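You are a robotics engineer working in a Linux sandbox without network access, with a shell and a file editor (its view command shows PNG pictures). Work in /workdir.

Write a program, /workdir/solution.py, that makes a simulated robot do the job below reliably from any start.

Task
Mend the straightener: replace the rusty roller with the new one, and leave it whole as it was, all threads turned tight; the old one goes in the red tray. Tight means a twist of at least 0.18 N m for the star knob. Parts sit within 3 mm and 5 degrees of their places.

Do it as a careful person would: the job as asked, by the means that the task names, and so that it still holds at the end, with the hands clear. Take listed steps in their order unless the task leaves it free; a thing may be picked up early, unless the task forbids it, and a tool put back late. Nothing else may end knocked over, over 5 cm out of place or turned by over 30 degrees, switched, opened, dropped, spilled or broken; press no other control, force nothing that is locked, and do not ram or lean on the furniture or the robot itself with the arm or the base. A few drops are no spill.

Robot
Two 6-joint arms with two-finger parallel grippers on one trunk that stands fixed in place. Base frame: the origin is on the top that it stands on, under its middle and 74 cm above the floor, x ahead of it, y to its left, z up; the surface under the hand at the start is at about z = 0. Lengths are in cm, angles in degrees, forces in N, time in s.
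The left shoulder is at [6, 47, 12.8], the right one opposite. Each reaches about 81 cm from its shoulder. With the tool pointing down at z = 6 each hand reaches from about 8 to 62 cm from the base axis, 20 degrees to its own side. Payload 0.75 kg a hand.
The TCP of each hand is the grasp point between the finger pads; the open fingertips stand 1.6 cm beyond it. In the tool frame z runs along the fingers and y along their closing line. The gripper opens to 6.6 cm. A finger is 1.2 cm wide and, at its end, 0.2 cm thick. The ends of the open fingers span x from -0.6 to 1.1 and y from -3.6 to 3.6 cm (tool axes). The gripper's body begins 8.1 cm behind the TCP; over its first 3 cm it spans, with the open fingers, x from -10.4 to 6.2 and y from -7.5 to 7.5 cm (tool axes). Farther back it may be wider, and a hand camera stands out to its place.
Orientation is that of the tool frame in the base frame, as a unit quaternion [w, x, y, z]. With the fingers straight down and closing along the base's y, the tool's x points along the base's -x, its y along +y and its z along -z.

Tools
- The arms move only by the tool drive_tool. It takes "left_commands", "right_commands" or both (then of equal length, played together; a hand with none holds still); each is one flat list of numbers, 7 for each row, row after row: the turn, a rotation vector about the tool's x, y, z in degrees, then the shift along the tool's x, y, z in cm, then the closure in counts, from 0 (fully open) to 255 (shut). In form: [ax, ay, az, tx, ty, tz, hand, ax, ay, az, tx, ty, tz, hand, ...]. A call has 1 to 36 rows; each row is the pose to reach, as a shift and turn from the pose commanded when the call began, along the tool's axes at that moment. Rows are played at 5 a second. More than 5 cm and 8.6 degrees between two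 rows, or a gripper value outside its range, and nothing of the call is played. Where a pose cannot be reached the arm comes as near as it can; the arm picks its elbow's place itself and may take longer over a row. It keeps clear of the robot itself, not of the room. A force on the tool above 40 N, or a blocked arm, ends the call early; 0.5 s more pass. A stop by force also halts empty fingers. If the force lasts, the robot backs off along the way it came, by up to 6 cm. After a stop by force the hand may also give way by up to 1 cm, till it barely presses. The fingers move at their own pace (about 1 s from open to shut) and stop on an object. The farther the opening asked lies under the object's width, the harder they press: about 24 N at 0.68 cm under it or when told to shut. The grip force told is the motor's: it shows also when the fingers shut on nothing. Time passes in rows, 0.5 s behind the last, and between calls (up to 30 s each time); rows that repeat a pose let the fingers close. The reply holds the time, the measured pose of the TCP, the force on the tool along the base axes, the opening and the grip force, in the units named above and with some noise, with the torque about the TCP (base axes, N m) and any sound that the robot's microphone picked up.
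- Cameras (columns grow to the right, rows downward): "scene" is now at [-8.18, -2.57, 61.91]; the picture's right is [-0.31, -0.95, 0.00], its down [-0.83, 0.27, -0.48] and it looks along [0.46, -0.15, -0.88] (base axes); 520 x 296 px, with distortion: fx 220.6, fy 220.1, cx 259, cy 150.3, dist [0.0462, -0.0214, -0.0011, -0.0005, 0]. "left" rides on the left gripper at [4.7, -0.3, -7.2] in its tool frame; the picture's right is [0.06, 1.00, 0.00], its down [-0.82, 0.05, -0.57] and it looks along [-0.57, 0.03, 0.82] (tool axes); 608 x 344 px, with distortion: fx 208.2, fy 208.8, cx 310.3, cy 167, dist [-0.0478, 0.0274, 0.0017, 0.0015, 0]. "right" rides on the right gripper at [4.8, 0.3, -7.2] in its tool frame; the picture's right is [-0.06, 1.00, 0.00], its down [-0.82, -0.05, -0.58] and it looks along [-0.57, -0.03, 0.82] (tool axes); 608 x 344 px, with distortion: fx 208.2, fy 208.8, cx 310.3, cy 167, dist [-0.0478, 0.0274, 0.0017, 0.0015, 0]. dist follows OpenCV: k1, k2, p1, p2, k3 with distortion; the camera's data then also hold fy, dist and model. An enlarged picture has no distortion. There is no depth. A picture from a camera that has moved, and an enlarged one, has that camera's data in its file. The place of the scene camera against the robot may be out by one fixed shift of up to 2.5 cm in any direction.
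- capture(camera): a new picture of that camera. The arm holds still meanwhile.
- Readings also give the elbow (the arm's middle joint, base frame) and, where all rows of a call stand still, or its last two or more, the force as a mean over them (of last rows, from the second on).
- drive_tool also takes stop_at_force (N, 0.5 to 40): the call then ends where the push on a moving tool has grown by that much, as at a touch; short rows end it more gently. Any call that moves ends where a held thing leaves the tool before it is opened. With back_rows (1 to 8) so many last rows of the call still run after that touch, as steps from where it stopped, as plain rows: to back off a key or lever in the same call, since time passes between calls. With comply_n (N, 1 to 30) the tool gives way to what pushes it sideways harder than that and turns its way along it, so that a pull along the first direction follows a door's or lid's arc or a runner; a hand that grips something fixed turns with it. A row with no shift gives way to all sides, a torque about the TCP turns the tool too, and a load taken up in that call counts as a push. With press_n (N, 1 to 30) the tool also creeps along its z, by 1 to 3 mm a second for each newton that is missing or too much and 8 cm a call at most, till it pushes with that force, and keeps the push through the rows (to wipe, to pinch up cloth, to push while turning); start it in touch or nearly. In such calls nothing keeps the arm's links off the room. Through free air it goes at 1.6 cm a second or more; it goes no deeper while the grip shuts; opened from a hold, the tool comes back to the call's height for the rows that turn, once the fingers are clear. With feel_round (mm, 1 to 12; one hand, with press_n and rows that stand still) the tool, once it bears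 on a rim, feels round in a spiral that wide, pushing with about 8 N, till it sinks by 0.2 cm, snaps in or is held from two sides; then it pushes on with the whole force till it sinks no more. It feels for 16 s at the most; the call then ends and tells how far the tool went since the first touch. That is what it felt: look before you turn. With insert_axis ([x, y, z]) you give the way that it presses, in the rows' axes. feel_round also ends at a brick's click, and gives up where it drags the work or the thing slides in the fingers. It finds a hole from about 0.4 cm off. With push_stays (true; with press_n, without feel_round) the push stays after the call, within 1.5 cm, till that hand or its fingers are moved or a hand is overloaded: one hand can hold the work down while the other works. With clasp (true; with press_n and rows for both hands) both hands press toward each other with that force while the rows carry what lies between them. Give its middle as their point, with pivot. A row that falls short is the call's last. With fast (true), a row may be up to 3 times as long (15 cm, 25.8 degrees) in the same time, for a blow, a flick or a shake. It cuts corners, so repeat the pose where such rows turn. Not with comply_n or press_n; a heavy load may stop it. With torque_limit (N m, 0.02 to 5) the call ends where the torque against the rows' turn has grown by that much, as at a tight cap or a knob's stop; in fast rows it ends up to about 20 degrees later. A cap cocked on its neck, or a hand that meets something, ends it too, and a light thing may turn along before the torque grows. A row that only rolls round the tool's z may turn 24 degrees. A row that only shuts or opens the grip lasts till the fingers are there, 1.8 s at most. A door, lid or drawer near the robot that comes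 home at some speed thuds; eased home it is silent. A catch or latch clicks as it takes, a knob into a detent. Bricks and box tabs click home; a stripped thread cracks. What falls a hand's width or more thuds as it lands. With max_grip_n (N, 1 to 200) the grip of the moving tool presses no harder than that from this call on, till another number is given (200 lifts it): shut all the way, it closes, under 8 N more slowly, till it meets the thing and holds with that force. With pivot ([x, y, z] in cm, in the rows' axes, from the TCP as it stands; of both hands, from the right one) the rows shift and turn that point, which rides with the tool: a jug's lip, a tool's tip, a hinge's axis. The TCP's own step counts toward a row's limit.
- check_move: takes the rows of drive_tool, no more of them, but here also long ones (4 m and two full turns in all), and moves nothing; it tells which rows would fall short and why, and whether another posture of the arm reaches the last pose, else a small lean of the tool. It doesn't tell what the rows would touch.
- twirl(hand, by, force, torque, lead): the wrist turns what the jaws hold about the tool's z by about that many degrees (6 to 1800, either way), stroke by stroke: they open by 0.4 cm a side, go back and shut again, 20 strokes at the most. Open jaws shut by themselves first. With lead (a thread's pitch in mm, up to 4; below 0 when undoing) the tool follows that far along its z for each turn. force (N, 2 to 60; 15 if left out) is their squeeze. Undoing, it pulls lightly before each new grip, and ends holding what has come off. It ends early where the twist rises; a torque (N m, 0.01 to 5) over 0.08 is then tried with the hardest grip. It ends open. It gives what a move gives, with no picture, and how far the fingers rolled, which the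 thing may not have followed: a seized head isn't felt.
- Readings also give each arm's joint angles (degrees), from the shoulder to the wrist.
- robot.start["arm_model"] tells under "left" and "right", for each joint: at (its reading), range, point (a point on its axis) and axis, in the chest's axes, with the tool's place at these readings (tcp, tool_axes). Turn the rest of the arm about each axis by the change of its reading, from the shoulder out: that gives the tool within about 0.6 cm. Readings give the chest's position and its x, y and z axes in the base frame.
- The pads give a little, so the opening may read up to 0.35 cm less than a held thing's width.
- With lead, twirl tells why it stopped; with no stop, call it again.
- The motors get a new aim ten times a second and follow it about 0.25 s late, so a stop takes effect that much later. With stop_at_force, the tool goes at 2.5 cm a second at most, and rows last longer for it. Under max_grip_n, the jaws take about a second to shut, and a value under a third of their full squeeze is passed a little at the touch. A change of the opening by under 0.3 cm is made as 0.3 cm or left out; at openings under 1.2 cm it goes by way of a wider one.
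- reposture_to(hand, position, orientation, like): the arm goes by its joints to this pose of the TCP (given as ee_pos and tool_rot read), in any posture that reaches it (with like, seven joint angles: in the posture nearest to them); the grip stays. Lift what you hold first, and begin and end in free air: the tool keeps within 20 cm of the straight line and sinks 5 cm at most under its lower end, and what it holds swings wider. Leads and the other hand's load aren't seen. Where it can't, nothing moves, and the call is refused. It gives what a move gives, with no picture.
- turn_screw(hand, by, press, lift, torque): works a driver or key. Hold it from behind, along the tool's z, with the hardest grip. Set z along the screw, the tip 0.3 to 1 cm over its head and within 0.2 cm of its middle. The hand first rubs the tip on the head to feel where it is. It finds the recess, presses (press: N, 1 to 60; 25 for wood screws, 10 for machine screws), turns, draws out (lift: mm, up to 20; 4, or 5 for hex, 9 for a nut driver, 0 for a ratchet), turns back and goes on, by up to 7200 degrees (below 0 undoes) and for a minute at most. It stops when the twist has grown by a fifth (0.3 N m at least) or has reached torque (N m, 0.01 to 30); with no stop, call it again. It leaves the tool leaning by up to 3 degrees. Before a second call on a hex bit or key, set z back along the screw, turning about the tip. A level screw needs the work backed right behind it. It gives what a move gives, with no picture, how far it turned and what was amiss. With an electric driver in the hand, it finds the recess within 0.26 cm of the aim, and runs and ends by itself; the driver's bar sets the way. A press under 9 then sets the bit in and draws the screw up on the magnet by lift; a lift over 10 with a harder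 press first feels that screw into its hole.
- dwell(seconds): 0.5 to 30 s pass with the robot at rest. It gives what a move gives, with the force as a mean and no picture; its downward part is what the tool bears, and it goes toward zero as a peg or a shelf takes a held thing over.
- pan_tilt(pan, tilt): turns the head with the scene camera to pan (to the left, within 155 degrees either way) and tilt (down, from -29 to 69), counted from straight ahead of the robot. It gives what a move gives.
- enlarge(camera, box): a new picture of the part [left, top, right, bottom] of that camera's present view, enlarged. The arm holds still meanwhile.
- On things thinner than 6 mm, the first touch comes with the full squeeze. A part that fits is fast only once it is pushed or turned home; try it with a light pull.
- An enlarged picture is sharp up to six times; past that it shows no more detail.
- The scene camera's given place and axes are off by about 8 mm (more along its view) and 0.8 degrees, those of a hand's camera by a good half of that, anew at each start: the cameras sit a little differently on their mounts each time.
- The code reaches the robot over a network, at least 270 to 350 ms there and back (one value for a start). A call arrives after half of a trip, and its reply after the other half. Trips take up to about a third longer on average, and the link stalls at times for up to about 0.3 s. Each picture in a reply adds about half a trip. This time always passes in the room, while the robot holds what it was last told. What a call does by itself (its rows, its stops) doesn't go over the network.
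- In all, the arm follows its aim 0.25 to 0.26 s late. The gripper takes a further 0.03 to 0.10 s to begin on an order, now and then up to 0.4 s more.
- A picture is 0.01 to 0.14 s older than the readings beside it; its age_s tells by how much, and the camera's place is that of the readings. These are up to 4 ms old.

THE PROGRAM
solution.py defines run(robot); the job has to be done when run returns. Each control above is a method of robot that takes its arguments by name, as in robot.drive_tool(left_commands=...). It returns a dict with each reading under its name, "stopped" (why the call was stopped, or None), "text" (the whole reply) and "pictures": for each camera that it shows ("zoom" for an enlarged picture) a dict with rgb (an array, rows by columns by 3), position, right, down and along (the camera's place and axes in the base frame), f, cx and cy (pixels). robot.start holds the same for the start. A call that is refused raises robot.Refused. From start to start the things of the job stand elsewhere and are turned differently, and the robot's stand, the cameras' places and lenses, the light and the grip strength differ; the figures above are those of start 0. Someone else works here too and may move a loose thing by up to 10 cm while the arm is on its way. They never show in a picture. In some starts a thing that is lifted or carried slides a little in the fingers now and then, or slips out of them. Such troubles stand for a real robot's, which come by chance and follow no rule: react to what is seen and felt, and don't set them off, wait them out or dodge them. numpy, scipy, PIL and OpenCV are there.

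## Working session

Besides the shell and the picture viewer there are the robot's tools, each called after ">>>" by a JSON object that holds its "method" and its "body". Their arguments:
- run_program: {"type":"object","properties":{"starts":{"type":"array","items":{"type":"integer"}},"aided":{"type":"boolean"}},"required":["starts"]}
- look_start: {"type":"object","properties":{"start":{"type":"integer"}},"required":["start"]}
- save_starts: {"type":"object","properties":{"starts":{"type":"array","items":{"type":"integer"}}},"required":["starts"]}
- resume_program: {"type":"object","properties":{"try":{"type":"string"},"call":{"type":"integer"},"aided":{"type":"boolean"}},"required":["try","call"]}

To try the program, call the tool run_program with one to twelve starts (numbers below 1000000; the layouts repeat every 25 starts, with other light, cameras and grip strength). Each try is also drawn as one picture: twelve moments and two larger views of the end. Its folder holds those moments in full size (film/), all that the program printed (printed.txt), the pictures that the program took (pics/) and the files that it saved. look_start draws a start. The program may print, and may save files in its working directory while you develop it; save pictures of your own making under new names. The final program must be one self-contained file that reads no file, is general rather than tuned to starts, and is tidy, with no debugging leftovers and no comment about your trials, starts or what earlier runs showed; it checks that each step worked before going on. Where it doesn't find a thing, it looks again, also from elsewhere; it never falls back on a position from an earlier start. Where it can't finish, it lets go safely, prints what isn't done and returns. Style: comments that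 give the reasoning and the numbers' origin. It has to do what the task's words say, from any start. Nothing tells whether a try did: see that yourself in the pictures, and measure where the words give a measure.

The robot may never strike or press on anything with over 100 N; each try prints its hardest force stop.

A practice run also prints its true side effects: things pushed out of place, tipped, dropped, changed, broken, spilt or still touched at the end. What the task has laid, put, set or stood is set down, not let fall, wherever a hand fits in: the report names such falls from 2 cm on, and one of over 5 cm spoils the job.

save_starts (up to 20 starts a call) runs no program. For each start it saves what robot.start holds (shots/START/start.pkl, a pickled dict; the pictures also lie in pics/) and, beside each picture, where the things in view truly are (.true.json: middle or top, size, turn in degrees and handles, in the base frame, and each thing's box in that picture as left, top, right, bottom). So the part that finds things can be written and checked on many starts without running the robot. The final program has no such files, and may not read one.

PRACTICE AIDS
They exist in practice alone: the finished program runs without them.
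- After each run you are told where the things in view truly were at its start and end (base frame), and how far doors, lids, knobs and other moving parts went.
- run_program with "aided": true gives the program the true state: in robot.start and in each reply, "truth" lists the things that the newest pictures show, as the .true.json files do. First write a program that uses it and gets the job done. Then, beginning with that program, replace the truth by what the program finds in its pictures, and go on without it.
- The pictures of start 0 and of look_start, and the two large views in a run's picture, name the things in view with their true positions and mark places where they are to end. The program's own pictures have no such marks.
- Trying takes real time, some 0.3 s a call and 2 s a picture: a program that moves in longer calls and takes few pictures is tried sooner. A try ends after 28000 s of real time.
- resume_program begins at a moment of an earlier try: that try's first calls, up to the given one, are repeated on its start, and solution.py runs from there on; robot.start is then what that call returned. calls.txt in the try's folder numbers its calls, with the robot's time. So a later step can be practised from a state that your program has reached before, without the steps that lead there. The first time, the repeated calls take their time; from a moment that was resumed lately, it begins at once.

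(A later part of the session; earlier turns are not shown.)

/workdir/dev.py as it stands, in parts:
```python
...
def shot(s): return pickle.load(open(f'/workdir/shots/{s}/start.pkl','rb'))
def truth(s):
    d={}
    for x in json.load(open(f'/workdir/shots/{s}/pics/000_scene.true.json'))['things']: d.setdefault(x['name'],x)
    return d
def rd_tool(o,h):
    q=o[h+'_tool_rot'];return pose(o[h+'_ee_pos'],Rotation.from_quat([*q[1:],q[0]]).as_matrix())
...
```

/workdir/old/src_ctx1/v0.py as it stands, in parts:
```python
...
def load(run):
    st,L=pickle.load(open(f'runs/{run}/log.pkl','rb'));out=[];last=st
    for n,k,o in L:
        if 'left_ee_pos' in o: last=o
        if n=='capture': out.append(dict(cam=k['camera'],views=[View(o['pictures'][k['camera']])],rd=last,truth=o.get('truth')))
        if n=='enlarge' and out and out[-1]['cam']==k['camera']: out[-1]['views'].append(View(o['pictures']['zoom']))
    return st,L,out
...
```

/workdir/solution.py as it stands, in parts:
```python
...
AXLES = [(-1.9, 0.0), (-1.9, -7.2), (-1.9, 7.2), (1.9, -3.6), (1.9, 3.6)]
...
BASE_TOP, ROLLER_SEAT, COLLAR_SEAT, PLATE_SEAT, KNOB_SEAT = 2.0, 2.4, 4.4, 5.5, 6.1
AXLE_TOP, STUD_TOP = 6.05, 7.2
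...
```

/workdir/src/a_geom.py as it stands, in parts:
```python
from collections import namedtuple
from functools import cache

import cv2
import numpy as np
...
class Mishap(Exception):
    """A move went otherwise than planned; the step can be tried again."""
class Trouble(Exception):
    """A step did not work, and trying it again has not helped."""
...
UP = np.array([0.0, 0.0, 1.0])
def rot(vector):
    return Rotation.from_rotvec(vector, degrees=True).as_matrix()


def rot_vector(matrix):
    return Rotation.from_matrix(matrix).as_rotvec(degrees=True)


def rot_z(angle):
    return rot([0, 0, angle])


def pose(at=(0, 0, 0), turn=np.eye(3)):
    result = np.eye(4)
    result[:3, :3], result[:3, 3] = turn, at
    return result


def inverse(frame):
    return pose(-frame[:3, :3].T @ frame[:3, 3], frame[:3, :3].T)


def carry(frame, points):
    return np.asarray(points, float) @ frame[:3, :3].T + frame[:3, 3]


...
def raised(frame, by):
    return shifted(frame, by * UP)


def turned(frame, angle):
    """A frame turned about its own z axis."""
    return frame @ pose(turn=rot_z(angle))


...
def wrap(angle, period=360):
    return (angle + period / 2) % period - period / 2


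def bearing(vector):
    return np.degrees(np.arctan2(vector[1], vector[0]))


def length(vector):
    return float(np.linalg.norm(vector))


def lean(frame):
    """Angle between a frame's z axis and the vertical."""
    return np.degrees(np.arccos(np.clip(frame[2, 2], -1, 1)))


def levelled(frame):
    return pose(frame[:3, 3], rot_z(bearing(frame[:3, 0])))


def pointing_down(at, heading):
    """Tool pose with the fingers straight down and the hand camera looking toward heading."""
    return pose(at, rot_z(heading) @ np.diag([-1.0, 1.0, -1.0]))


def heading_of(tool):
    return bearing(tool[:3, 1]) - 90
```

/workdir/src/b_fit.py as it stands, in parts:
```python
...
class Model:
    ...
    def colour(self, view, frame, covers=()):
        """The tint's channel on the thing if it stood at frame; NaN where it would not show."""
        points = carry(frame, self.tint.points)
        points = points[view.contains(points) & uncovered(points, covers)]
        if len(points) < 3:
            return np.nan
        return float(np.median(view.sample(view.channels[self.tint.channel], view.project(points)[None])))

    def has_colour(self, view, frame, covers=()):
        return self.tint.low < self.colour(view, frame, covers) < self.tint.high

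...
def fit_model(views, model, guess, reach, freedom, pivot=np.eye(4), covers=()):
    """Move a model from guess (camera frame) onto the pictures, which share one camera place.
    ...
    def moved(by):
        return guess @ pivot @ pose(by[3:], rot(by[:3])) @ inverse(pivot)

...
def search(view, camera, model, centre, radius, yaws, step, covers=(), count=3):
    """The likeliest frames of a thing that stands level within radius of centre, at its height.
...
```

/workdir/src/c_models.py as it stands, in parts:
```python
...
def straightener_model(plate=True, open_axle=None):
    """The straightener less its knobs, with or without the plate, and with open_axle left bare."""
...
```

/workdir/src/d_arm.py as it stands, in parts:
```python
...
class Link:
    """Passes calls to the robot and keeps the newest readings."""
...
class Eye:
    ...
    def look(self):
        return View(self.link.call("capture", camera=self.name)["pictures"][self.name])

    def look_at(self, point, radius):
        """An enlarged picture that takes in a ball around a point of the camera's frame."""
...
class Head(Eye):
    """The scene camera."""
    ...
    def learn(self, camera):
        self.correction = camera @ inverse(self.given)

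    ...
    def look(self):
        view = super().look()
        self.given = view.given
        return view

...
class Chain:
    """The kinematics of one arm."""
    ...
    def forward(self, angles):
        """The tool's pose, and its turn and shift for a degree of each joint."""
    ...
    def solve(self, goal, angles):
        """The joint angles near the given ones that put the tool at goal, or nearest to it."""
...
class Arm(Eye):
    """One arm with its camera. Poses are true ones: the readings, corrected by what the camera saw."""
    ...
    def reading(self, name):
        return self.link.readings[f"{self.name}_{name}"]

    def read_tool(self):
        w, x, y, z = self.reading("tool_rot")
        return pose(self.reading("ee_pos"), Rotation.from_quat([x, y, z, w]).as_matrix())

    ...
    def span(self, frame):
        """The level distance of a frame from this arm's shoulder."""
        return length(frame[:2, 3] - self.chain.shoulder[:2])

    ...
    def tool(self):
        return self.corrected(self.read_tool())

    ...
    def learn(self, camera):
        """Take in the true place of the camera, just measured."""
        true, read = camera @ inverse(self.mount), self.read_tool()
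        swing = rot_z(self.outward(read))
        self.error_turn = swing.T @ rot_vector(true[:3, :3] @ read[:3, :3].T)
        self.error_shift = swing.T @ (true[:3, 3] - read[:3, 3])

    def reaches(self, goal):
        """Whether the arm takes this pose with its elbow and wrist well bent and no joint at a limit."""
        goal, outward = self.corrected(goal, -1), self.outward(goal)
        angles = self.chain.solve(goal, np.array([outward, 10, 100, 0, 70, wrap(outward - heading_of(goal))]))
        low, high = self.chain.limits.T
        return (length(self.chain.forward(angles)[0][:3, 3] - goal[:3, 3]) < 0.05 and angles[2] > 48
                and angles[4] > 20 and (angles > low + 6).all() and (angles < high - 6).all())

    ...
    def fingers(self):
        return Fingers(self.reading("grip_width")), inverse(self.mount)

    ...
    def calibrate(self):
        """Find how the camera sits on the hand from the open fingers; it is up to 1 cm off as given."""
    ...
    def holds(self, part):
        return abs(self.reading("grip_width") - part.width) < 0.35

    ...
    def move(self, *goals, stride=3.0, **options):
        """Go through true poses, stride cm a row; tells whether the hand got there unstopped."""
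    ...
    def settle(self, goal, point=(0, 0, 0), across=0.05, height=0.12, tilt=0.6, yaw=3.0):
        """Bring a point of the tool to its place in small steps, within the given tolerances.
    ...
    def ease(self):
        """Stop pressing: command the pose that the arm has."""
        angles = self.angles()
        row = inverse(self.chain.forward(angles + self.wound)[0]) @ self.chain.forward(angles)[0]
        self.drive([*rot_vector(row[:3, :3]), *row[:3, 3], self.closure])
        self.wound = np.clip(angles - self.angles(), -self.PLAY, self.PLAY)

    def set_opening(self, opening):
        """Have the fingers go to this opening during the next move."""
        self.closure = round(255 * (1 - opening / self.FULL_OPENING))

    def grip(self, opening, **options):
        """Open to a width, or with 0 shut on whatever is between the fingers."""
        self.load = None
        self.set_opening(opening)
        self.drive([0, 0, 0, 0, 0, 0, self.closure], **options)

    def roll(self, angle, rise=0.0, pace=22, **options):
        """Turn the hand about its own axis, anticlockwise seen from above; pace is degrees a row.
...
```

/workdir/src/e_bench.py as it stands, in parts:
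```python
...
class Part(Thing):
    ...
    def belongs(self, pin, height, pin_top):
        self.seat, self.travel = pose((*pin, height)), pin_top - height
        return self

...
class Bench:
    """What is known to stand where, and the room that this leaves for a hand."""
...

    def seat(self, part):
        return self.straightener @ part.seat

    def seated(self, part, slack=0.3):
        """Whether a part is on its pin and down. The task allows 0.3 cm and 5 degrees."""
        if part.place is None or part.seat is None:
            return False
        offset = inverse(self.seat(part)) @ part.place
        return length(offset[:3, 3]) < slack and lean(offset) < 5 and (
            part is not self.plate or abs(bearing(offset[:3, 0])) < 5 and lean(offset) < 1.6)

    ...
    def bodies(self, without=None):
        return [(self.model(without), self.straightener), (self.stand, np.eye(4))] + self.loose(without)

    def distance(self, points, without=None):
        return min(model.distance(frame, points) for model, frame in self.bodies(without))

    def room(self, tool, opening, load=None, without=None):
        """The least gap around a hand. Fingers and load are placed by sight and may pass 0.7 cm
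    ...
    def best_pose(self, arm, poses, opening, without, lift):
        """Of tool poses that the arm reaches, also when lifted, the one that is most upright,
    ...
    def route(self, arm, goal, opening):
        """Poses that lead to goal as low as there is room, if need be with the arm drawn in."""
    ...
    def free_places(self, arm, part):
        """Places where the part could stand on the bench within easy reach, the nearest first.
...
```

```bash
cd /workdir; cat > src/f_sight.py <<'EOF'
# ---------------------------------------------------------------- finding things

class Sight:
    """Keeps the bench's record true to what the cameras show."""

    HEAD_POSES = [(0, 64), (-35, 60), (35, 60), (0, 40)]  # the first takes in all between the arms

    def __init__(self, bench, head):
        self.bench, self.head = bench, head

    def covers(self, eye, bodies):
        to_camera = inverse(eye.camera())
        return eye.covers() + [(model, to_camera @ frame) for model, frame in bodies]

    def find_straightener(self):
        """Find the straightener with the scene camera, whose own place is then reckoned from it."""
        model, head = straightener_model(), self.head
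        freedom = [0.6, 0.6, 3, 1.5, 1.5, 2]  # the camera is off by 0.8 degrees and up to 2.5 cm
        for pan, tilt in self.HEAD_POSES:
            head.turn(pan, tilt)
            view, camera = head.look(), head.camera()
            for guess in search(view, camera, model, np.array([20.0, 0, 0]), 36, range(0, 360, 4), 0.6):
                fit = fit_model([view], model, inverse(camera) @ guess, 2, freedom)
                if fit.share > 0.5 and model.has_colour(view, fit.frame):
                    fit = fit_model([view, head.look_at(fit.frame[:3, 3], 13)], model, fit.frame, 0.5, freedom)
                    seen = levelled(camera @ fit.frame)
                    self.bench.straightener = raised(seen, -seen[2, 3])
                    head.learn(self.bench.straightener @ inverse(fit.frame))
                    return view
        raise Trouble("the straightener is not to be seen")

    def orient(self, arm, view, without=None, afresh=False):
        """Learn the arm's true pose from the straightener in its picture; tells whether it showed.

        From one pose to the next the readings' error changes by a degree and a few millimetres.
        Afresh it may be 6 degrees, and the scene camera's 2.5 cm come on top.
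        """
        bench = self.bench
        model, covers = bench.model(without), self.covers(arm, bench.bodies()[1:] + bench.extra_cover(without))
        places, reach, freedom = [bench.straightener], 2.5, [1, 1, 1, 0.4, 0.4, 0.4]
        if afresh:
            yaws = bearing(bench.straightener[:3, 0]) + np.arange(-10, 11, 2)
            places += search(view, arm.camera(), model, bench.straightener[:3, 3], 7, yaws, 0.4, arm.covers())
            reach, freedom = 7, [3, 3, 3, 1.5, 1.5, 1.5]
        fit = max((fit_model([view], model, inverse(arm.camera()) @ place, reach, freedom,
                             pose(carry(inverse(place), arm.tool()[:3, 3])), covers) for place in places),
                  key=lambda fit: fit.count)
        if fit.count > 100 and fit.share > 0.52:
            arm.learn(bench.straightener @ inverse(fit.frame))
            return True
        return False

    def recognises(self, eye, thing, view, fit, covers):
        """Whether a fit shows enough of the thing, in its colour, and not inside something else."""
        body = carry(eye.camera() @ fit.frame, thing.model.tint.points) - 0.3 * UP
        return (fit.share > thing.share and fit.count > 20 and thing.model.has_colour(view, fit.frame, covers)
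                and self.bench.distance(body, thing) > -0.1)

    def guesses(self, eye, thing, view, covers, radius, heights):
        """Frames at which to try the thing: near its last known place, then all around."""
        if thing.place is None:
            centre, radius = self.bench.straightener[:2, 3], 45
        else:
            centre = thing.place[:2, 3]
            yield from search(view, eye.camera(), thing.model, thing.place[:3, 3], 1.2, thing.yaws, thing.step, covers, 1)
        for height in heights:
            yield from search(view, eye.camera(), thing.model, np.r_[centre, height], radius, thing.yaws, thing.step, covers)

    def spot(self, eye, thing, view, radius=14, heights=(0,)):
        """Look for a thing in a picture and note its place; tells whether it was found."""
        covers = self.covers(eye, self.bench.bodies(thing))
        # From afar the size of a thing says little about its height, and its outline about its tilt.
        freedom = [0.3, 0.3, 4, 1, 1, 0.2] if eye is self.head else [3, 3, 4, 1, 1, 0.6]
        for guess in self.guesses(eye, thing, view, covers, radius, heights):
            guess = inverse(eye.camera()) @ guess
            reach = np.degrees(2.5 * thing.step / length(guess[:3, 3]))
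            fit = fit_model([view], thing.model, guess, reach, freedom, covers=covers)
            if thing.radius < 3 and fit.share > 0.35 and thing.model.has_colour(view, fit.frame, covers):
                close = eye.look_at(carry(fit.frame, UP), thing.radius + 1)
                fit = fit_model([close], thing.model, fit.frame, reach / 2, freedom, covers=covers)
            if self.recognises(eye, thing, view, fit, covers):
                thing.place = eye.camera() @ fit.frame
                return True
        return False

    def inspect(self, arm, view=None):
        """Measure how the part sits in the fingers. It can slide and swing between the pads, but
        they keep it centred and square across."""
        part = arm.load
        to_camera = inverse(arm.mount)
        if part.radius < 3:
            view = arm.look_at(carry(to_camera @ part.held, UP), part.radius + 0.9)
        view = view or arm.look()
        knob = part in self.bench.knobs  # a knob's lobes may stand anyhow
        best = None
        for slide in ((0, 0, 0), (0, 0, 0.5), (0.5, 0, 0), (-0.5, 0, 0), (0, 0, 1), (0, 0, -0.5)):
            for yaw in part.yaws if knob else [0]:
                held = pose(slide) @ turned(part.held, yaw)
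                fit = fit_model([view], part.model, to_camera @ held, 4, [1, 8, 10 if knob else 2, 0.5, 0.2, 0.5],
                                inverse(held) @ pose(part.pinch), [arm.fingers()])
                if best is None or fit.count > best.count:
                    best = fit
            if best.share > 0.7:
                break
        if best.share < 0.45:
            return False
        part.held = arm.mount @ best.frame
        return True

    def find_rusty(self, eye, view):
        """With the plate off, note on which axle the reddest roller sits, with its collar."""
        bench = self.bench

        def greenness(axle):
            frame = inverse(eye.camera()) @ bench.straightener @ pose((*axle, ROLLER_SEAT))
            return np.nan_to_num(bench.rusty.model.colour(view, frame, self.covers(eye, bench.bodies())))

        axle = min(AXLES, key=greenness)
        if greenness(axle) > bench.rusty.model.tint.high:
            return False
        bench.open_axle = axle
        for part, height in ((bench.rusty, ROLLER_SEAT), (bench.spare, ROLLER_SEAT), (bench.collar, COLLAR_SEAT)):
            part.belongs(axle, height, AXLE_TOP)
        bench.rusty.place, bench.collar.place = bench.seat(bench.rusty), bench.seat(bench.collar)
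        return True


EOF
python3 - <<'EOF'
p='/workdir/src/f_sight.py';s=open(p).read()
s=s.replace('''        model, covers = bench.model(without), self.covers(arm, bench.bodies()[1:] + bench.extra_cover(without))
''','''        model = bench.model(without)
        covers = self.covers(arm, bench.bodies(without)[1:] + ([(without.model, without.place)] if without else []))
''')
open(p,'w').write(s)
EOF
cat > src/g_hands.py <<'EOF'
# ---------------------------------------------------------------- handling parts

class Hands:
    """Takes parts up and puts them down, one arm at a time while the other rests."""

    HOVER = 5.0  # the hand looks from this far above a grasp; it also lifts a roller off its axle

    def __init__(self, bench, sight, arms):
        self.bench, self.sight, self.arms = bench, sight, arms
        self.oriented = set()

    def nearest(self, *frames):
        return min(self.arms, key=lambda arm: max(arm.span(frame) for frame in frames))

    def travel(self, arm, goal, opening=None):
        for other in self.arms:
            if other is not arm and length(other.tool()[:3, 3] - other.rest[:3, 3]) > 6:
                self.follow(other, other.rest)
        self.follow(arm, goal, opening)

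    def follow(self, arm, goal, opening=None):
        if opening:
            arm.set_opening(opening)
        if not arm.move(*self.bench.route(arm, goal, max(opening or 0, arm.reading("grip_width")))):
            raise Mishap("the hand met something on its way")

    def viewpoint(self, arm, frame, height, headings=range(0, 360, 30)):
        """A tool pose from which the camera looks down on a place, or None."""
        poses = [pointing_down(np.r_[frame[:2, 3], height], heading) @ pose(turn=rot([0, slant, 0]))
                 for heading in headings for slant in (0, -15, -30, 15)]
        return self.bench.best_pose(arm, poses, arm.FULL_OPENING, None, 0)

    def acquaint(self, arm):
        """Before an arm's first work: find its camera's mount, and its error against the straightener."""
        if arm in self.oriented:
            return
        bench, calibrated = self.bench, arm.calibrate()
        stud = min((bench.seat(knob) for knob in bench.knobs), key=arm.span)
        inward = bearing(bench.straightener[:2, 3] - stud[:2, 3])
        for height, turn in ((16, 0), (20, 20), (14, -20), (24, 0)):
            self.travel(arm, pointing_down(np.r_[stud[:2, 3], height], inward + turn))
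            calibrated = calibrated or arm.calibrate()
            if calibrated and self.sight.orient(arm, arm.look(), afresh=True):
                break
        else:
            raise Trouble(f"the {arm.name} hand's camera does not make out the straightener")
        if not self.oriented:
            # The arm knows where it is better than the scene camera does, so all is moved to suit it.
            shift = pose(np.r_[arm.read_tool()[:2, 3] - arm.tool()[:2, 3], 0])
            bench.shift(shift)
            for eye in (arm, self.sight.head):
                eye.learn(shift @ eye.camera())
        self.oriented.add(arm)

    def glance(self, arm, thing, heights=(0,)):
        view = arm.look()
        self.sight.orient(arm, view, thing)
        return self.sight.spot(arm, thing, view, heights=heights)

    def locate(self, arm, thing):
        """Find a thing near where it was: from where the hand is, from higher up and from other
        sides, and then with the scene camera. A fallen part may lie on the straightener."""
        heights = (0, BASE_TOP, COLLAR_SEAT, KNOB_SEAT) if isinstance(thing, Part) else (0,)
        if self.glance(arm, thing, heights):
            return
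        outward = arm.outward(thing.place)
        for turn in (0, 110, -110):
            goal = self.viewpoint(arm, thing.place, 17, outward + turn + np.array([0, -25, 25]))
            if goal is not None:
                self.travel(arm, goal)
                if self.glance(arm, thing, heights):
                    return
        self.travel(arm, arm.rest)
        self.survey(thing, heights)

    def survey(self, thing, heights=(0,)):
        head = self.sight.head
        for pan, tilt in self.sight.HEAD_POSES:
            head.turn(pan, tilt)
            wide = head.look()
            centre = self.bench.straightener if thing.place is None else thing.place
            close = head.look_at(carry(inverse(head.camera()), centre[:3, 3]), 18)
            if self.sight.spot(head, thing, close, 18, heights) or self.sight.spot(head, thing, wide, 45):
                return
        raise Trouble(f"the {thing.name} is not to be found")

    def stance(self, part):
        """The frame by which a part is grasped: level, and for a round one with no turn."""
        place = self.bench.seat(part) if self.bench.seated(part) else part.place
        return levelled(place) if part is self.bench.plate else pose(place[:3, 3])

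    def surround(self, arm, part):
        """Bring the open fingers around a part, following it if it has been moved."""
        for _ in range(5):
            stance = self.stance(part)
            slants = (0,) if part in self.bench.knobs and self.bench.seated(part) else (0, -10, 10, -20, 20, -30, 30)
            grasp = self.bench.best_pose(arm, [part.grasp(stance, heading, slant) for heading in part.headings
                                               for slant in slants], part.opening, part, self.HOVER)
            if grasp is None:
                raise Trouble(f"the hand does not get at the {part.name}")
            self.travel(arm, raised(grasp, self.HOVER), part.opening)
            self.locate(arm, part)
            grasp = self.stance(part) @ inverse(stance) @ grasp
            miss = arm.miss(raised(grasp, self.HOVER))
            if length(miss[3:]) < 1.6 and length(miss[:3]) < 8:
                if not arm.move(raised(grasp, 3), grasp, stride=1.2, stop_at_force=25):
                    raise Mishap("the fingers met something")
                arm.settle(grasp, part.pinch, yaw=0.6 if part is self.bench.plate else 3)
                return grasp
        raise Mishap(f"the {part.name} does not stay where it was seen")

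    def clasp(self, arm, part):
        arm.grip(0)
        if not arm.holds(part):
            raise Mishap(f"the fingers missed the {part.name}")

    def lift(self, arm, part):
        """Raise a clasped part straight up, off its pin if it is on one."""
        part.held = inverse(arm.tool()) @ part.place
        height = (part.travel if self.bench.seated(part, 1.2) else 0) + 1.5
        arm.load, part.place = part, None
        if not arm.move(raised(arm.tool(), height), stride=0.6):
            raise Mishap(f"the {part.name} sticks")
        self.sight.inspect(arm)

    def placing(self, arm, place, lift):
        """A tool pose that puts the held part at a place; a round part may have any turn there."""
        part = arm.load
        spins = (0,) if part is self.bench.plate else range(0, 360, 15)
        return self.bench.best_pose(arm, [turned(place, spin) @ inverse(part.held) for spin in spins],
                                    part.opening, part, lift)

    def lower(self, arm, goal, beyond):
        """Lower the hand to goal and then by steps up to beyond cm farther, until it is borne.
        Each step that it does not follow adds some 10 N."""
        for depth in np.arange(0, beyond + 0.01, 0.3):
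            aim = raised(goal, -depth)
            if not arm.move(aim, stride=0.6, touching=True, stop_at_force=25) or arm.miss(aim)[5] < -0.22:
                return

    def release(self, arm, part):
        arm.ease()
        part.place = arm.tool() @ part.held
        arm.grip(part.opening)
        arm.move(raised(arm.tool(), self.HOVER), stride=1.5)

    def set_down(self, arm, goal):
        self.travel(arm, raised(goal, 1.5))
        self.sight.inspect(arm) if 0 else None
        self.lower(arm, raised(goal, 0.2), 1.5)
        self.release(arm, arm.load)

    def park(self, arm):
        """Stand the held part on a free spot of the bench."""
        for place in self.bench.free_places(arm, arm.load):
            goal = self.placing(arm, place, self.HOVER)
            if goal is not None and self.bench.room(goal, arm.load.opening) > 1.3:
                return self.set_down(arm, goal)
        raise Trouble(f"there is no room for the {arm.load.name}")

    def put_in_tray(self, arm):
        tray = self.bench.tray
        for _ in range(4):
            floor = raised(levelled(tray.place), TRAY_FLOOR)
            goal = self.placing(arm, floor, 7)
            if goal is None:
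                raise Trouble("the hand does not get into the tray")
            self.travel(arm, raised(goal, 7))
            self.locate(arm, tray)
            if length(tray.place[:2, 3] - floor[:2, 3]) < 1.2:
                return self.set_down(arm, goal)
        raise Mishap("the tray does not stay where it was seen")

    def line_up(self, arm, goal):
        """Hold the part just above its pin, by sight of both; gives the tool's pose for the seat."""
        part = arm.load
        self.travel(arm, raised(goal, part.travel + 1.5))
        view = arm.look()
        if not self.sight.inspect(arm, view):
            raise Mishap(f"the {part.name} sits askew in the fingers")
        if part is not self.bench.plate:
            self.sight.orient(arm, view)
        seat = self.bench.seat(part)
        if part is not self.bench.plate:
            seat = pose(seat[:3, 3], levelled(arm.tool() @ part.held)[:3, :3])
        return seat @ inverse(part.held)

    def put_on(self, arm):
        """Slide the held part down over its pin."""
        part = arm.load
        goal = self.placing(arm, self.bench.seat(part), self.HOVER)
        if goal is None:
            raise Trouble(f"the hand does not get the {part.name} to its place")
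        for _ in range(6):
            goal = self.line_up(arm, goal)
            above = raised(goal, part.travel + 0.3)
            arm.move(above, stride=0.8)
            arm.settle(above, part.held[:3, 3], tilt=0.5, yaw=0.2 if part is self.bench.plate else 3)
            # 0.55 cm down the pin shows whether it has entered, and costs 20 N if it has not.
            entered = raised(goal, part.travel - 0.55)
            arm.move(entered, stride=0.3, touching=True)
            if arm.miss(entered)[5] > -0.3:
                self.lower(arm, goal, 0.6)
                self.sight.inspect(arm)
                part.place = arm.tool() @ part.held
                if self.bench.seated(part):
                    return self.release(arm, part)
                part.place = None
            arm.move(raised(arm.tool(), above[2, 3] + 1 - arm.tool()[2, 3]), stride=0.6)
        raise Trouble(f"the {part.name} does not go onto its place")

    def recover(self, arm, part):
        """After a mishap: get the hand up, and note where a lost part must have fallen."""
        if arm.load and not arm.holds(part):
            part.place = pose(np.r_[(arm.tool() @ part.held)[:2, 3], 0], levelled(arm.tool() @ part.held)[:3, :3])
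            arm.load = None
        if not arm.load:
            arm.grip(max(part.opening, arm.reading("grip_width")))
        arm.move(raised(arm.tool(), max(1, 12 - arm.tool()[2, 3])), stride=1.0)


EOF
cat > src/h_job.py <<'EOF'
# ---------------------------------------------------------------- the knobs' threads

class Threads:
    """Turns the knobs in strokes of the wrist, letting go to turn back."""

    PITCH = 0.125  # an M8 thread
    FULL_TURN = 2016  # degrees, for the 0.7 cm by which a stud reaches into its knob
    CLEAR = 4.5  # an opening that clears the lobes

    def __init__(self, bench, sight, hands):
        self.bench, self.sight, self.hands = bench, sight, hands

    def sweep(self, arm, knob):
        """The longest range of headings through which the hand can turn over the knob."""
        seat = pose(self.bench.seat(knob)[:3, 3])
        headings = arm.outward(seat) + np.arange(-150, 151, 15)  # the wrist rolls 175 degrees either way
        clear = [self.bench.room(knob.grasp(seat, heading), knob.opening, None, knob) > 1 for heading in headings]
        run = max((list(group) for free, group in groupby(zip(clear, headings), key=lambda pair: pair[0]) if free),
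                  key=len, default=[])
        if len(run) < 5:
            raise Trouble(f"there is no room to turn the {knob.name}")
        return run[0][1], run[-1][1]

    def swing(self, arm, heading):
        outward = arm.outward(arm.tool())
        arm.roll(heading - outward - wrap(heading_of(arm.tool()) - outward))

    def regrip(self, arm, knob, heading, undone):
        """Take the knob anew at a heading, when it has been undone by so many degrees."""
        arm.grip(self.CLEAR)
        self.swing(arm, heading)
        knob.place = raised(self.bench.seat(knob), self.PITCH * np.clip(undone, 0, self.FULL_TURN) / 360)
        arm.settle(knob.grasp(pose(knob.place[:3, 3]), heading), knob.pinch, across=0.1, height=0.2, tilt=1, yaw=6)
        self.hands.clasp(arm, knob)

    def comes_off(self, arm):
        """Pull lightly. A free knob comes 0.7 cm; on the thread the hand gives 0.2 cm at the most."""
        start = arm.tool()
        arm.move(raised(start, 0.75), touching=True)
        if arm.tool()[2, 3] - start[2, 3] > 0.42:
            return True
        arm.ease()
        return False

    def unscrew(self, arm, knob):
        """With the fingers around the knob, turn it until it is free in them."""
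        low, high = self.sweep(arm, knob)
        undone = (knob.place[2, 3] - self.bench.seat(knob)[2, 3]) / self.PITCH * 360
        undone = undone if undone > 700 else 0
        while undone < 2 * self.FULL_TURN:
            self.regrip(arm, knob, low, undone)
            arm.roll(high - low, self.PITCH * (high - low) / 360)
            undone += high - low
            if undone > self.FULL_TURN - 360 and self.comes_off(arm):
                knob.place = pose(carry(arm.tool(), knob.pinch) - knob.pinch_height * UP)
                return
        raise Trouble(f"the {knob.name} does not come off")

    def screw_on(self, arm):
        knob = arm.load
        low, high = self.sweep(arm, knob)
        seat = self.bench.seat(knob)
        goal = self.hands.placing(arm, seat, self.hands.HOVER)
        for _ in range(5):
            self.hands.line_up(arm, goal)
            self.swing(arm, high)
            start = pose(seat[:3, 3], levelled(arm.tool() @ knob.held)[:3, :3]) @ inverse(knob.held)
            above = raised(start, knob.travel + 0.3)
            arm.move(above, stride=0.8)
            arm.settle(above, knob.held[:3, 3])
            self.hands.lower(arm, raised(start, knob.travel - 0.1), 0.6)
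            arm.roll(low - high, -0.1, pace=15)
            if not self.comes_off(arm):
                return self.run_down(arm, knob, low, high)
        raise Trouble(f"the {knob.name} does not take the thread")

    def run_down(self, arm, knob, low, high):
        raise NotImplementedError


# ---------------------------------------------------------------- the job

class Job:
    def __init__(self, robot):
        link = Link(robot)
        self.arms = [Arm(link, side) for side in ("right", "left")]
        self.bench = Bench(self.arms)
        self.sight = Sight(self.bench, Head(link))
        self.hands = Hands(self.bench, self.sight, self.arms)
        self.threads = Threads(self.bench, self.sight, self.hands)

    def look_around(self):
        bench, sight = self.bench, self.sight
        view = sight.find_straightener()
        for part in (bench.plate, *bench.knobs):
            part.place = bench.seat(part)
        for thing in (bench.leaflet, bench.tray, bench.spare):
            if not sight.spot(sight.head, thing, view):
                self.hands.survey(thing)

    def bring(self, arm, part, put, arrived):
        """Take a part, put it somewhere and look whether it has arrived; after a mishap, again."""
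        hands = self.hands
        hands.acquaint(arm)
        for _ in range(6):
            try:
                if not arm.load:
                    hands.surround(arm, part)
                    if part in self.bench.knobs and self.bench.seated(part, 0.9):
                        self.threads.unscrew(arm, part)
                    else:
                        hands.clasp(arm, part)
                    hands.lift(arm, part)
                put(arm)
            except Mishap as mishap:
                print(f"Trying again: {mishap}.")
                hands.recover(arm, part)
            if not arm.load:
                hands.locate(arm, part)
                if arrived(part):
                    return
        raise Trouble(f"the {part.name} did not get to its place")

    def take_off(self, part):
        self.bring(self.hands.nearest(part.place), part, self.hands.park, lambda part: part.place[2, 3] < 1)

    def put_back(self, part):
        put = self.threads.screw_on if part in self.bench.knobs else self.hands.put_on
        self.bring(self.hands.nearest(part.place, self.bench.seat(part)), part, put, self.bench.seated)

    def find_rusty(self):
        bench = self.bench
        arm = self.hands.nearest(bench.straightener)
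        for height in (15, 20, 12):
            self.hands.travel(arm, self.hands.viewpoint(arm, bench.straightener, height), arm.FULL_OPENING)
            view = arm.look()
            self.sight.orient(arm, view)
            if self.sight.find_rusty(arm, view):
                return
        raise Trouble("no roller looks rusty")

    def discard_rusty(self):
        bench = self.bench
        self.bring(self.hands.nearest(bench.rusty.place, bench.tray.place), bench.rusty, self.hands.put_in_tray, bench.in_tray)

    def steps(self):
        bench = self.bench
        first, second = bench.knobs
        return [("find the things", self.look_around),
                ("take off the second knob", lambda: self.take_off(second)),
                ("take off the first knob", lambda: self.take_off(first)),
                ("take off the bridge plate", lambda: self.take_off(bench.plate)),
                ("find the rusty roller", self.find_rusty),
                ("take off its collar", lambda: self.take_off(bench.collar)),
                ("put the rusty roller in the red tray", self.discard_rusty),
                ("put on the new roller", lambda: self.put_back(bench.spare)),
                ("put back the collar", lambda: self.put_back(bench.collar)),
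                ("put back the bridge plate", lambda: self.put_back(bench.plate)),
                ("screw on the first knob", lambda: self.put_back(first)),
                ("screw on the second knob", lambda: self.put_back(second))]


EOF
python3 - <<'EOF'
p='/workdir/src/a_geom.py';s=open(p).read()
s=s.replace("from functools import cache\n","from functools import cache\nfrom itertools import groupby\n");open(p,'w').write(s)
p='/workdir/src/e_bench.py';s=open(p).read()
s=s.replace('''    def seat(self, part):''','''    def shift(self, by):
        self.straightener = by @ self.straightener
        for thing in self.things:
            if thing.place is not None:
                thing.place = by @ thing.place

    def seat(self, part):''');open(p,'w').write(s)
p='/workdir/src/g_hands.py';s=open(p).read()
s=s.replace("        self.sight.inspect(arm) if 0 else None\n","");open(p,'w').write(s)
EOF
```

```text
(no output)
```

```bash
cd /workdir; cat > tmp/dry.py <<'EOF'
exec(open('/workdir/dev.py').read())
import time,copy
class Kin:
    def __init__(s,n):
        s.start=shot(n);s.r={k:v for k,v in s.start.items() if k!='pictures'};s.ch={h:Chain(s.start,h) for h in('left','right')}
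        s.T={h:rd_tool(s.start,h) for h in s.ch};s.q={h:s.ch[h].home.copy() for h in s.ch};s.t=0;s.job=None;s.minroom=(9,None);s.block=False
    def drive_tool(s,**k):
        h='left' if 'left_commands' in k else 'right';rows=np.array(k[h+'_commands']).reshape(-1,7);assert len(rows)<=36
        prev=np.eye(4);T0=s.T[h];arm=[a for a in s.job.arms if a.name==h][0]
        for r in rows:
            P=pose(r[3:6],rot(r[:3]));d=inverse(prev)@P;rv=rot_vector(d[:3,:3])
            assert length(d[:3,3])<=5 and (length(rv)<=8.6 or (length(rv[:2])<.01 and length(rv)<=24)),(d,rv);prev=P
            s.T[h]=T0@P;s.q[h]=s.ch[h].solve(s.T[h],s.q[h]);e=length(s.ch[h].forward(s.q[h])[0][:3,3]-s.T[h][:3,3])
            if e>.1 or (s.q[h]<s.ch[h].limits[:,0]).any() or (s.q[h]>s.ch[h].limits[:,1]).any(): print('   OUT OF REACH',h,s.T[h][:3,3],s.q[h])
            b=s.job.bench
            if b.straightener is not None:
                rm=b.distance(carry(s.T[h],HAND_BODY))
                if rm<s.minroom[0]: s.minroom=(round(rm,2),s.step,s.T[h][:3,3].round(1))
        s.t+=len(rows)*.2+.9;q=Rotation.from_matrix(s.T[h][:3,:3]).as_quat()
        s.r=dict(s.r,stopped=None);s.r[h+'_ee_pos']=s.T[h][:3,3];s.r[h+'_tool_rot']=[q[3],*q[:3]];s.r[h+'_joint angles']=np.insert(s.q[h],2,0)
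        w=6.6*(1-rows[-1,6]/255);s.r[h+'_grip_width']=w if w>.1 else s.cur.width
        return s.r
Arm.PLAY=np.zeros(6)+1e-6
def dry(n,move=None):
    R=Kin(n);job=Job(R);R.job=job;b=job.bench;t=truth(n)
    if 'leaflet' not in t: t['leaflet']=dict(centre={14:(44,-7.5),15:(41,1.2),16:(37.3,-2.5)}[n],yaw={14:-5,15:-11,16:-2}[n])
    def look_around():
        b.straightener=pose((14,t['bridge plate']['centre'][1],0))
        for p in(b.plate,*b.knobs):p.place=b.seat(p)
        b.leaflet.place=pose((*t['leaflet']['centre'][:2],0),rot_z(wrap(t['leaflet']['yaw'],90)));b.tray.place=pose((*t['red tray']['top'][:2],0));b.spare.place=pose((*t['new roller']['centre'][:2],0))
    job.look_around=look_around
    for a in job.arms: a.look=lambda:None;a.calibrate=lambda:True
    job.sight.orient=lambda *a,**k:True;job.sight.inspect=lambda *a,**k:True
    def spot(eye,thing,*a,**k):
        if isinstance(thing,Part) and thing.place[2,3]<0: thing.place=pose((*thing.place[:2,3],0),thing.place[:3,:3])
        if isinstance(thing,Part) and thing.seat is not None and b.seated(thing,1.): thing.place=b.seat(thing)
        return True
    job.sight.spot=spot
    def fr(*a):
        b.open_axle=AXLES[0]
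        for part,height in((b.rusty,ROLLER_SEAT),(b.spare,ROLLER_SEAT),(b.collar,COLLAR_SEAT)): part.belongs(AXLES[0],height,AXLE_TOP)
        b.rusty.place,b.collar.place=b.seat(b.rusty),b.seat(b.collar);return True
    job.sight.find_rusty=fr
    H=job.hands;cl=H.clasp;notes=[]
    def clasp(arm,part):
        R.cur=part;cl(arm,part);T=arm.tool()
        if part not in b.knobs or not b.seated(part,1): notes.append(f'{part.name[:5]}@{part.place[:2,3].round()} h{wrap(heading_of(T)):.0f} s{180-lean(T):.0f}')
    H.clasp=clasp;H.lower=lambda arm,goal,beyond: arm.move(goal,stride=.6)
    st={'n':0}
    def co(arm): return arm.load is None
    job.threads.comes_off=co
    def rd(arm,knob,lo,hi): notes.append(f'sweep{hi-lo:.0f}');arm.grip(4.5);knob.place=b.seat(knob);arm.move(raised(arm.tool(),5))
    job.threads.run_down=rd
    t0=time.time()
    for name,f in job.steps():
        R.step=name;f()
    print(n,f'{R.t:.0f}s cpu{time.time()-t0:.0f}',R.minroom,'|',' '.join(notes))
if __name__=='__main__':
    for n in map(int,sys.argv[1:]): dry(n)
EOF
python3 tmp/dry.py 0 5
```

```text
0 398s cpu25 (np.float64(0.36), 'take off the second knob', array([27.5,  9.9, 18.8])) | bridg@[ 14. -10.] h90 s0 colla@[ 12. -10.] h75 s0 rusty@[ 12. -10.] h75 s10 new r@[  4. -21.] h90 s0 colla@[  4. -10.] h-30 s0 bridg@[ 28. -36.] h65 s0 first@[ 24. -28.] h-150 s0 sweep300 secon@[26. 28.] h-0 s0 sweep300
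5 388s cpu15 (np.float64(0.46), 'take off the second knob', array([34.4, 17.9, 18.9])) | bridg@[ 14. -10.] h90 s0 colla@[ 12. -10.] h75 s0 rusty@[ 12. -10.] h75 s10 new r@[  8. -34.] h90 s10 colla@[  4. -10.] h-30 s0 bridg@[ 28. -38.] h90 s0 first@[ 24. -22.] h45 s0 sweep300 secon@[24.  4.] h-45 s0 sweep300
```

```bash
cd /workdir; cat > tmp/dbg.py <<'EOF'
__name__='x'
exec(open('/workdir/tmp/dry.py').read())
r0=Bench.route
def route(self,arm,goal,opening):
    r=r0(self,arm,goal,opening);print('route',arm.name,[(x[:3,3].round(1),round(heading_of(x))) for x in r]);return r
Bench.route=route
p0=Hands.placing
def placing(self,arm,place,lift):
    g=p0(self,arm,place,lift);print('placing',place[:3,3],None if g is None else (round(heading_of(g)),self.bench.room(g,arm.load.opening)));return g
Hands.placing=placing
s0=Job.steps
Job.steps=lambda s:s0(s)[:2]
dry(0)
EOF
python3 tmp/dbg.py
```

```text
route left [(array([15.9,  2.5, 16. ]), -99)]
route left [(array([15.9,  2.5, 16. ]), -99), (array([15.9,  2.5, 13.3]), -75), (array([15.9,  2.5, 13.3]), -75)]
placing [ 4. 10.  0.] None
placing [ 4. 12.  0.] None
placing [ 2. 10.  0.] None
placing [ 4. 14.  0.] None
placing [ 2. 12.  0.] None
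placing [ 0. 10.  0.] None
placing [ 4. 16.  0.] None
placing [ 2. 14.  0.] None
placing [ 0. 12.  0.] None
placing [ 2. 16.  0.] None
placing [-2. 10.  0.] None
placing [ 4. 18.  0.] None
placing [ 0. 14.  0.] None
placing [-2. 12.  0.] None
placing [ 2. 18.  0.] None
placing [ 0. 16.  0.] None
placing [ 4. 20.  0.] None
placing [-2. 14.  0.] None
placing [ 0. 18.  0.] None
placing [ 2. 20.  0.] None
placing [-2. 16.  0.] None
placing [ 4. 22.  0.] None
placing [ 0. 20.  0.] None
placing [-2. 18.  0.] None
placing [ 2. 22.  0.] None
placing [ 4. 24.  0.] None
placing [-2. 20.  0.] None
placing [ 0. 22.  0.] None
placing [ 2. 24.  0.] None
placing [ 4. 26.  0.] None
placing [-2. 22.  0.] None
placing [ 0. 24.  0.] None
placing [ 2. 26.  0.] None
placing [26. 28.  0.] (-2, np.float64(1.799999964287041))
route left [(array([15.9,  2.5, 11.2]), 73), (array([11.9, 20.6,  7.5]), 73), (array([26. , 28. ,  7.3]), -2), (array([26. , 28. ,  3.7]), -2)]
0 81s cpu9 (np.float64(0.36), 'take off the second knob', array([27.5,  9.9, 18.8])) | 
```

```bash
cd /workdir; cat > tmp/dbg2.py <<'EOF'
exec(open('/workdir/dev.py').read())
c=Chain(shot(0),'left');print(c.limits.T,c.axes,c.home)
g=pointing_down((4,14,2.2),-60);print(c.solve(g,np.array([-93,10,100,0,70,-33.])))
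EOF
python3 tmp/dbg2.py
```

```text
[[-175. -104.    2. -175. -105. -175.]
 [ 175.   70.  178.  175.  126.  175.]] [[ 0.    0.   -1.  ]
 [ 0.    1.    0.  ]
 [ 0.    1.    0.  ]
 [-0.98  0.   -0.18]
 [ 0.    1.    0.  ]
 [ 0.02 -0.    1.  ]] [  0.05  -2.75  82.47  -0.05 101.37  -0.34]
[ -86.51 -140.04  122.11    0.1   197.89 -146.46]
```

```bash
cd /workdir; python3 - <<'EOF'
p='/workdir/src/d_arm.py';s=open(p).read()
s=s.replace('''        angles = self.chain.solve(goal, np.array([outward, 10, 100, 0, 70, wrap(outward - heading_of(goal))]))
''','''        way = np.sign(self.chain.axes[0, 2])  # the left arm's joints count the other way round
        angles = self.chain.solve(goal, np.array([way * outward, 10, 100, 0, 70, way * wrap(outward - heading_of(goal))]))
''');open(p,'w').write(s)
EOF
export OMP_NUM_THREADS=1 OPENBLAS_NUM_THREADS=1; python3 tmp/dry.py $(seq 0 12) > tmp/d1.txt 2>&1 & python3 tmp/dry.py $(seq 13 24) > tmp/d2.txt 2>&1; wait; cat tmp/d1.txt tmp/d2.txt | sed 's/np.float64//;s/array//'
```

```text
0 404s cpu17 ((0.42), 'put the rusty roller in the red tray', ([10.9,  0.9, 12.9])) | bridg@[ 14. -10.] h90 s0 colla@[ 12. -10.] h75 s0 rusty@[ 12. -10.] h-90 s10 new r@[  4. -21.] h90 s0 colla@[  4. -10.] h-30 s0 bridg@[ 28. -36.] h65 s0 first@[ 24. -28.] h-150 s0 sweep300 secon@[ 4. 10.] h30 s0 sweep300
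1 400s cpu14 ((0.42), 'put the rusty roller in the red tray', ([10.9,  0.9, 11.4])) | bridg@[ 14. -10.] h90 s0 colla@[ 12. -10.] h75 s0 rusty@[ 12. -10.] h-90 s10 new r@[  4. -22.] h90 s0 colla@[  4. -10.] h-30 s0 bridg@[ 28. -42.] h90 s0 first@[ 20. -32.] h75 s0 sweep300 secon@[24.  4.] h-150 s0 sweep300
2 378s cpu10 ((0.42), 'put the rusty roller in the red tray', ([10.9,  0.9, 12.8])) | bridg@[ 14. -10.] h90 s0 colla@[ 12. -10.] h75 s0 rusty@[ 12. -10.] h-90 s10 new r@[ -3. -32.] h120 s0 colla@[ 24. -10.] h150 s0 bridg@[  4. -20.] h90 s0 first@[ 24. -22.] h90 s0 sweep300 secon@[ 4. 10.] h30 s0 sweep300
3 391s cpu12 ((0.42), 'put the rusty roller in the red tray', ([10.9,  0.9, 11.3])) | bridg@[ 14. -10.] h90 s0 colla@[ 12. -10.] h75 s0 rusty@[ 12. -10.] h-90 s10 new r@[  6. -32.] h90 s0 colla@[  4. -10.] h-30 s0 bridg@[ 30. -38.] h90 s0 first@[ 24. -26.] h75 s0 sweep300 secon@[24.  4.] h-90 s0 sweep300
4 388s cpu11 ((1.0), 'put the rusty roller in the red tray', ([34.7, 14.3, 20.3])) | bridg@[ 14. -10.] h90 s0 colla@[ 12. -10.] h75 s0 rusty@[ 12. -10.] h-90 s10 new r@[  2. -22.] h105 s0 colla@[  4. -10.] h-30 s0 bridg@[ 28. -36.] h90 s0 first@[ 24. -22.] h45 s0 sweep300 secon@[24.  4.] h-45 s0 sweep300
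5 390s cpu12 ((0.42), 'put the rusty roller in the red tray', ([10.9,  0.8, 11.9])) | bridg@[ 14. -10.] h90 s0 colla@[ 12. -10.] h75 s0 rusty@[ 12. -10.] h-90 s10 new r@[  8. -34.] h90 s10 colla@[  4. -10.] h-30 s0 bridg@[ 28. -38.] h90 s0 first@[ 24. -22.] h45 s0 sweep300 secon@[24.  4.] h-45 s0 sweep300
6 392s cpu11 ((0.42), 'put the rusty roller in the red tray', ([10.9,  0.9, 11.4])) | bridg@[ 14. -10.] h90 s0 colla@[ 12. -10.] h75 s0 rusty@[ 12. -10.] h-90 s10 new r@[ 22. -12.] h15 s0 colla@[24. -4.] h165 s0 bridg@[  4. -20.] h90 s0 first@[ 24. -22.] h45 s0 sweep300 secon@[24.  8.] h-165 s0 sweep300
7 417s cpu21 ((0.06), 'put the rusty roller in the red tray', ([27.4, 25.9, 17.4])) | bridg@[ 14. -10.] h90 s0 colla@[ 12. -10.] h75 s0 rusty@[ 12. -10.] h-90 s10 new r@[  3. -26.] h105 s0 colla@[  4. -10.] h-30 s0 bridg@[ 32. -36.] h90 s0 first@[ 24. -26.] h-165 s0 sweep300 secon@[ 4. 10.] h30 s0 sweep300
8 388s cpu11 ((0.42), 'put the rusty roller in the red tray', ([10.9,  0.8, 12.4])) | bridg@[ 14. -10.] h90 s0 colla@[ 12. -10.] h75 s0 rusty@[ 12. -10.] h-90 s10 new r@[  2. -16.] h90 s0 colla@[  4. -10.] h-30 s0 bridg@[ 26. -40.] h90 s0 first@[ 24. -22.] h90 s0 sweep300 secon@[24.  4.] h-75 s0 sweep300
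9 389s cpu11 ((0.42), 'put the rusty roller in the red tray', ([10.9,  0.8, 12.9])) | bridg@[ 14. -10.] h90 s0 colla@[ 12. -10.] h75 s0 rusty@[ 12. -10.] h-90 s10 new r@[  1. -19.] h105 s0 colla@[  4. -10.] h-30 s0 bridg@[ 26. -40.] h90 s0 first@[ 24. -22.] h90 s0 sweep300 secon@[ 4. 10.] h30 s0 sweep300
10 371s cpu10 ((0.42), 'put the rusty roller in the red tray', ([10.9,  0.9, 11.4])) | bridg@[ 14. -10.] h90 s0 colla@[ 12. -10.] h75 s0 rusty@[ 12. -10.] h-90 s10 new r@[ 12. -32.] h75 s0 colla@[ 24. -10.] h60 s0 bridg@[  4. -20.] h90 s0 first@[ 20. -32.] h60 s0 sweep300 secon@[24.  4.] h-45 s0 sweep300
11 376s cpu10 ((0.42), 'put the rusty roller in the red tray', ([10.9,  0.9, 11.4])) | bridg@[ 14. -10.] h90 s0 colla@[ 12. -10.] h75 s0 rusty@[ 12. -10.] h-90 s10 new r@[ 25. -28.] h60 s0 colla@[ 24. -10.] h75 s0 bridg@[  4. -20.] h90 s0 first@[ 24. -20.] h90 s0 sweep300 secon@[24.  4.] h-135 s0 sweep300
12 359s cpu8 ((1.49), 'put on the new roller', ([ 27.8, -24. ,  22.4])) | bridg@[14. -5.] h90 s0 colla@[12. -5.] h75 s0 rusty@[12. -5.] h-90 s0 new r@[23. -6.] h30 s0 colla@[ 24. -12.] h60 s0 bridg@[  4. -20.] h90 s0 first@[ 24. -18.] h75 s0 sweep300 secon@[24.  8.] h-45 s0 sweep300
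Traceback (most recent call last):
  File "/workdir/tmp/dry.py", line 59, in <module>
    for n in map(int,sys.argv[1:]): dry(n)
                                    ~~~^^^
  File "/workdir/tmp/dry.py", line 56, in dry
    R.step=name;f()
                ~^^
  File "/workdir/src/h_job.py", line 158, in <lambda>
    ("put back the bridge plate", lambda: self.put_back(bench.plate)),
                                          ~~~~~~~~~~~~~^^^^^^^^^^^^^
  File "/workdir/src/h_job.py", line 129, in put_back
    self.bring(self.hands.nearest(part.place, self.bench.seat(part)), part, put, self.bench.seated)
    ~~~~~~~~~~^^^^^^^^^^^^^^^^^^^^^^^^^^^^^^^^^^^^^^^^^^^^^^^^^^^^^^^^^^^^^^^^^^^^^^^^^^^^^^^^^^^^^
  File "/workdir/src/h_job.py", line 114, in bring
    put(arm)
    ~~~^^^^^
  File "/workdir/src/g_hands.py", line 192, in put_on
    raise Trouble(f"the hand does not get the {part.name} to its place")
Trouble: the hand does not get the bridge plate to its place
```

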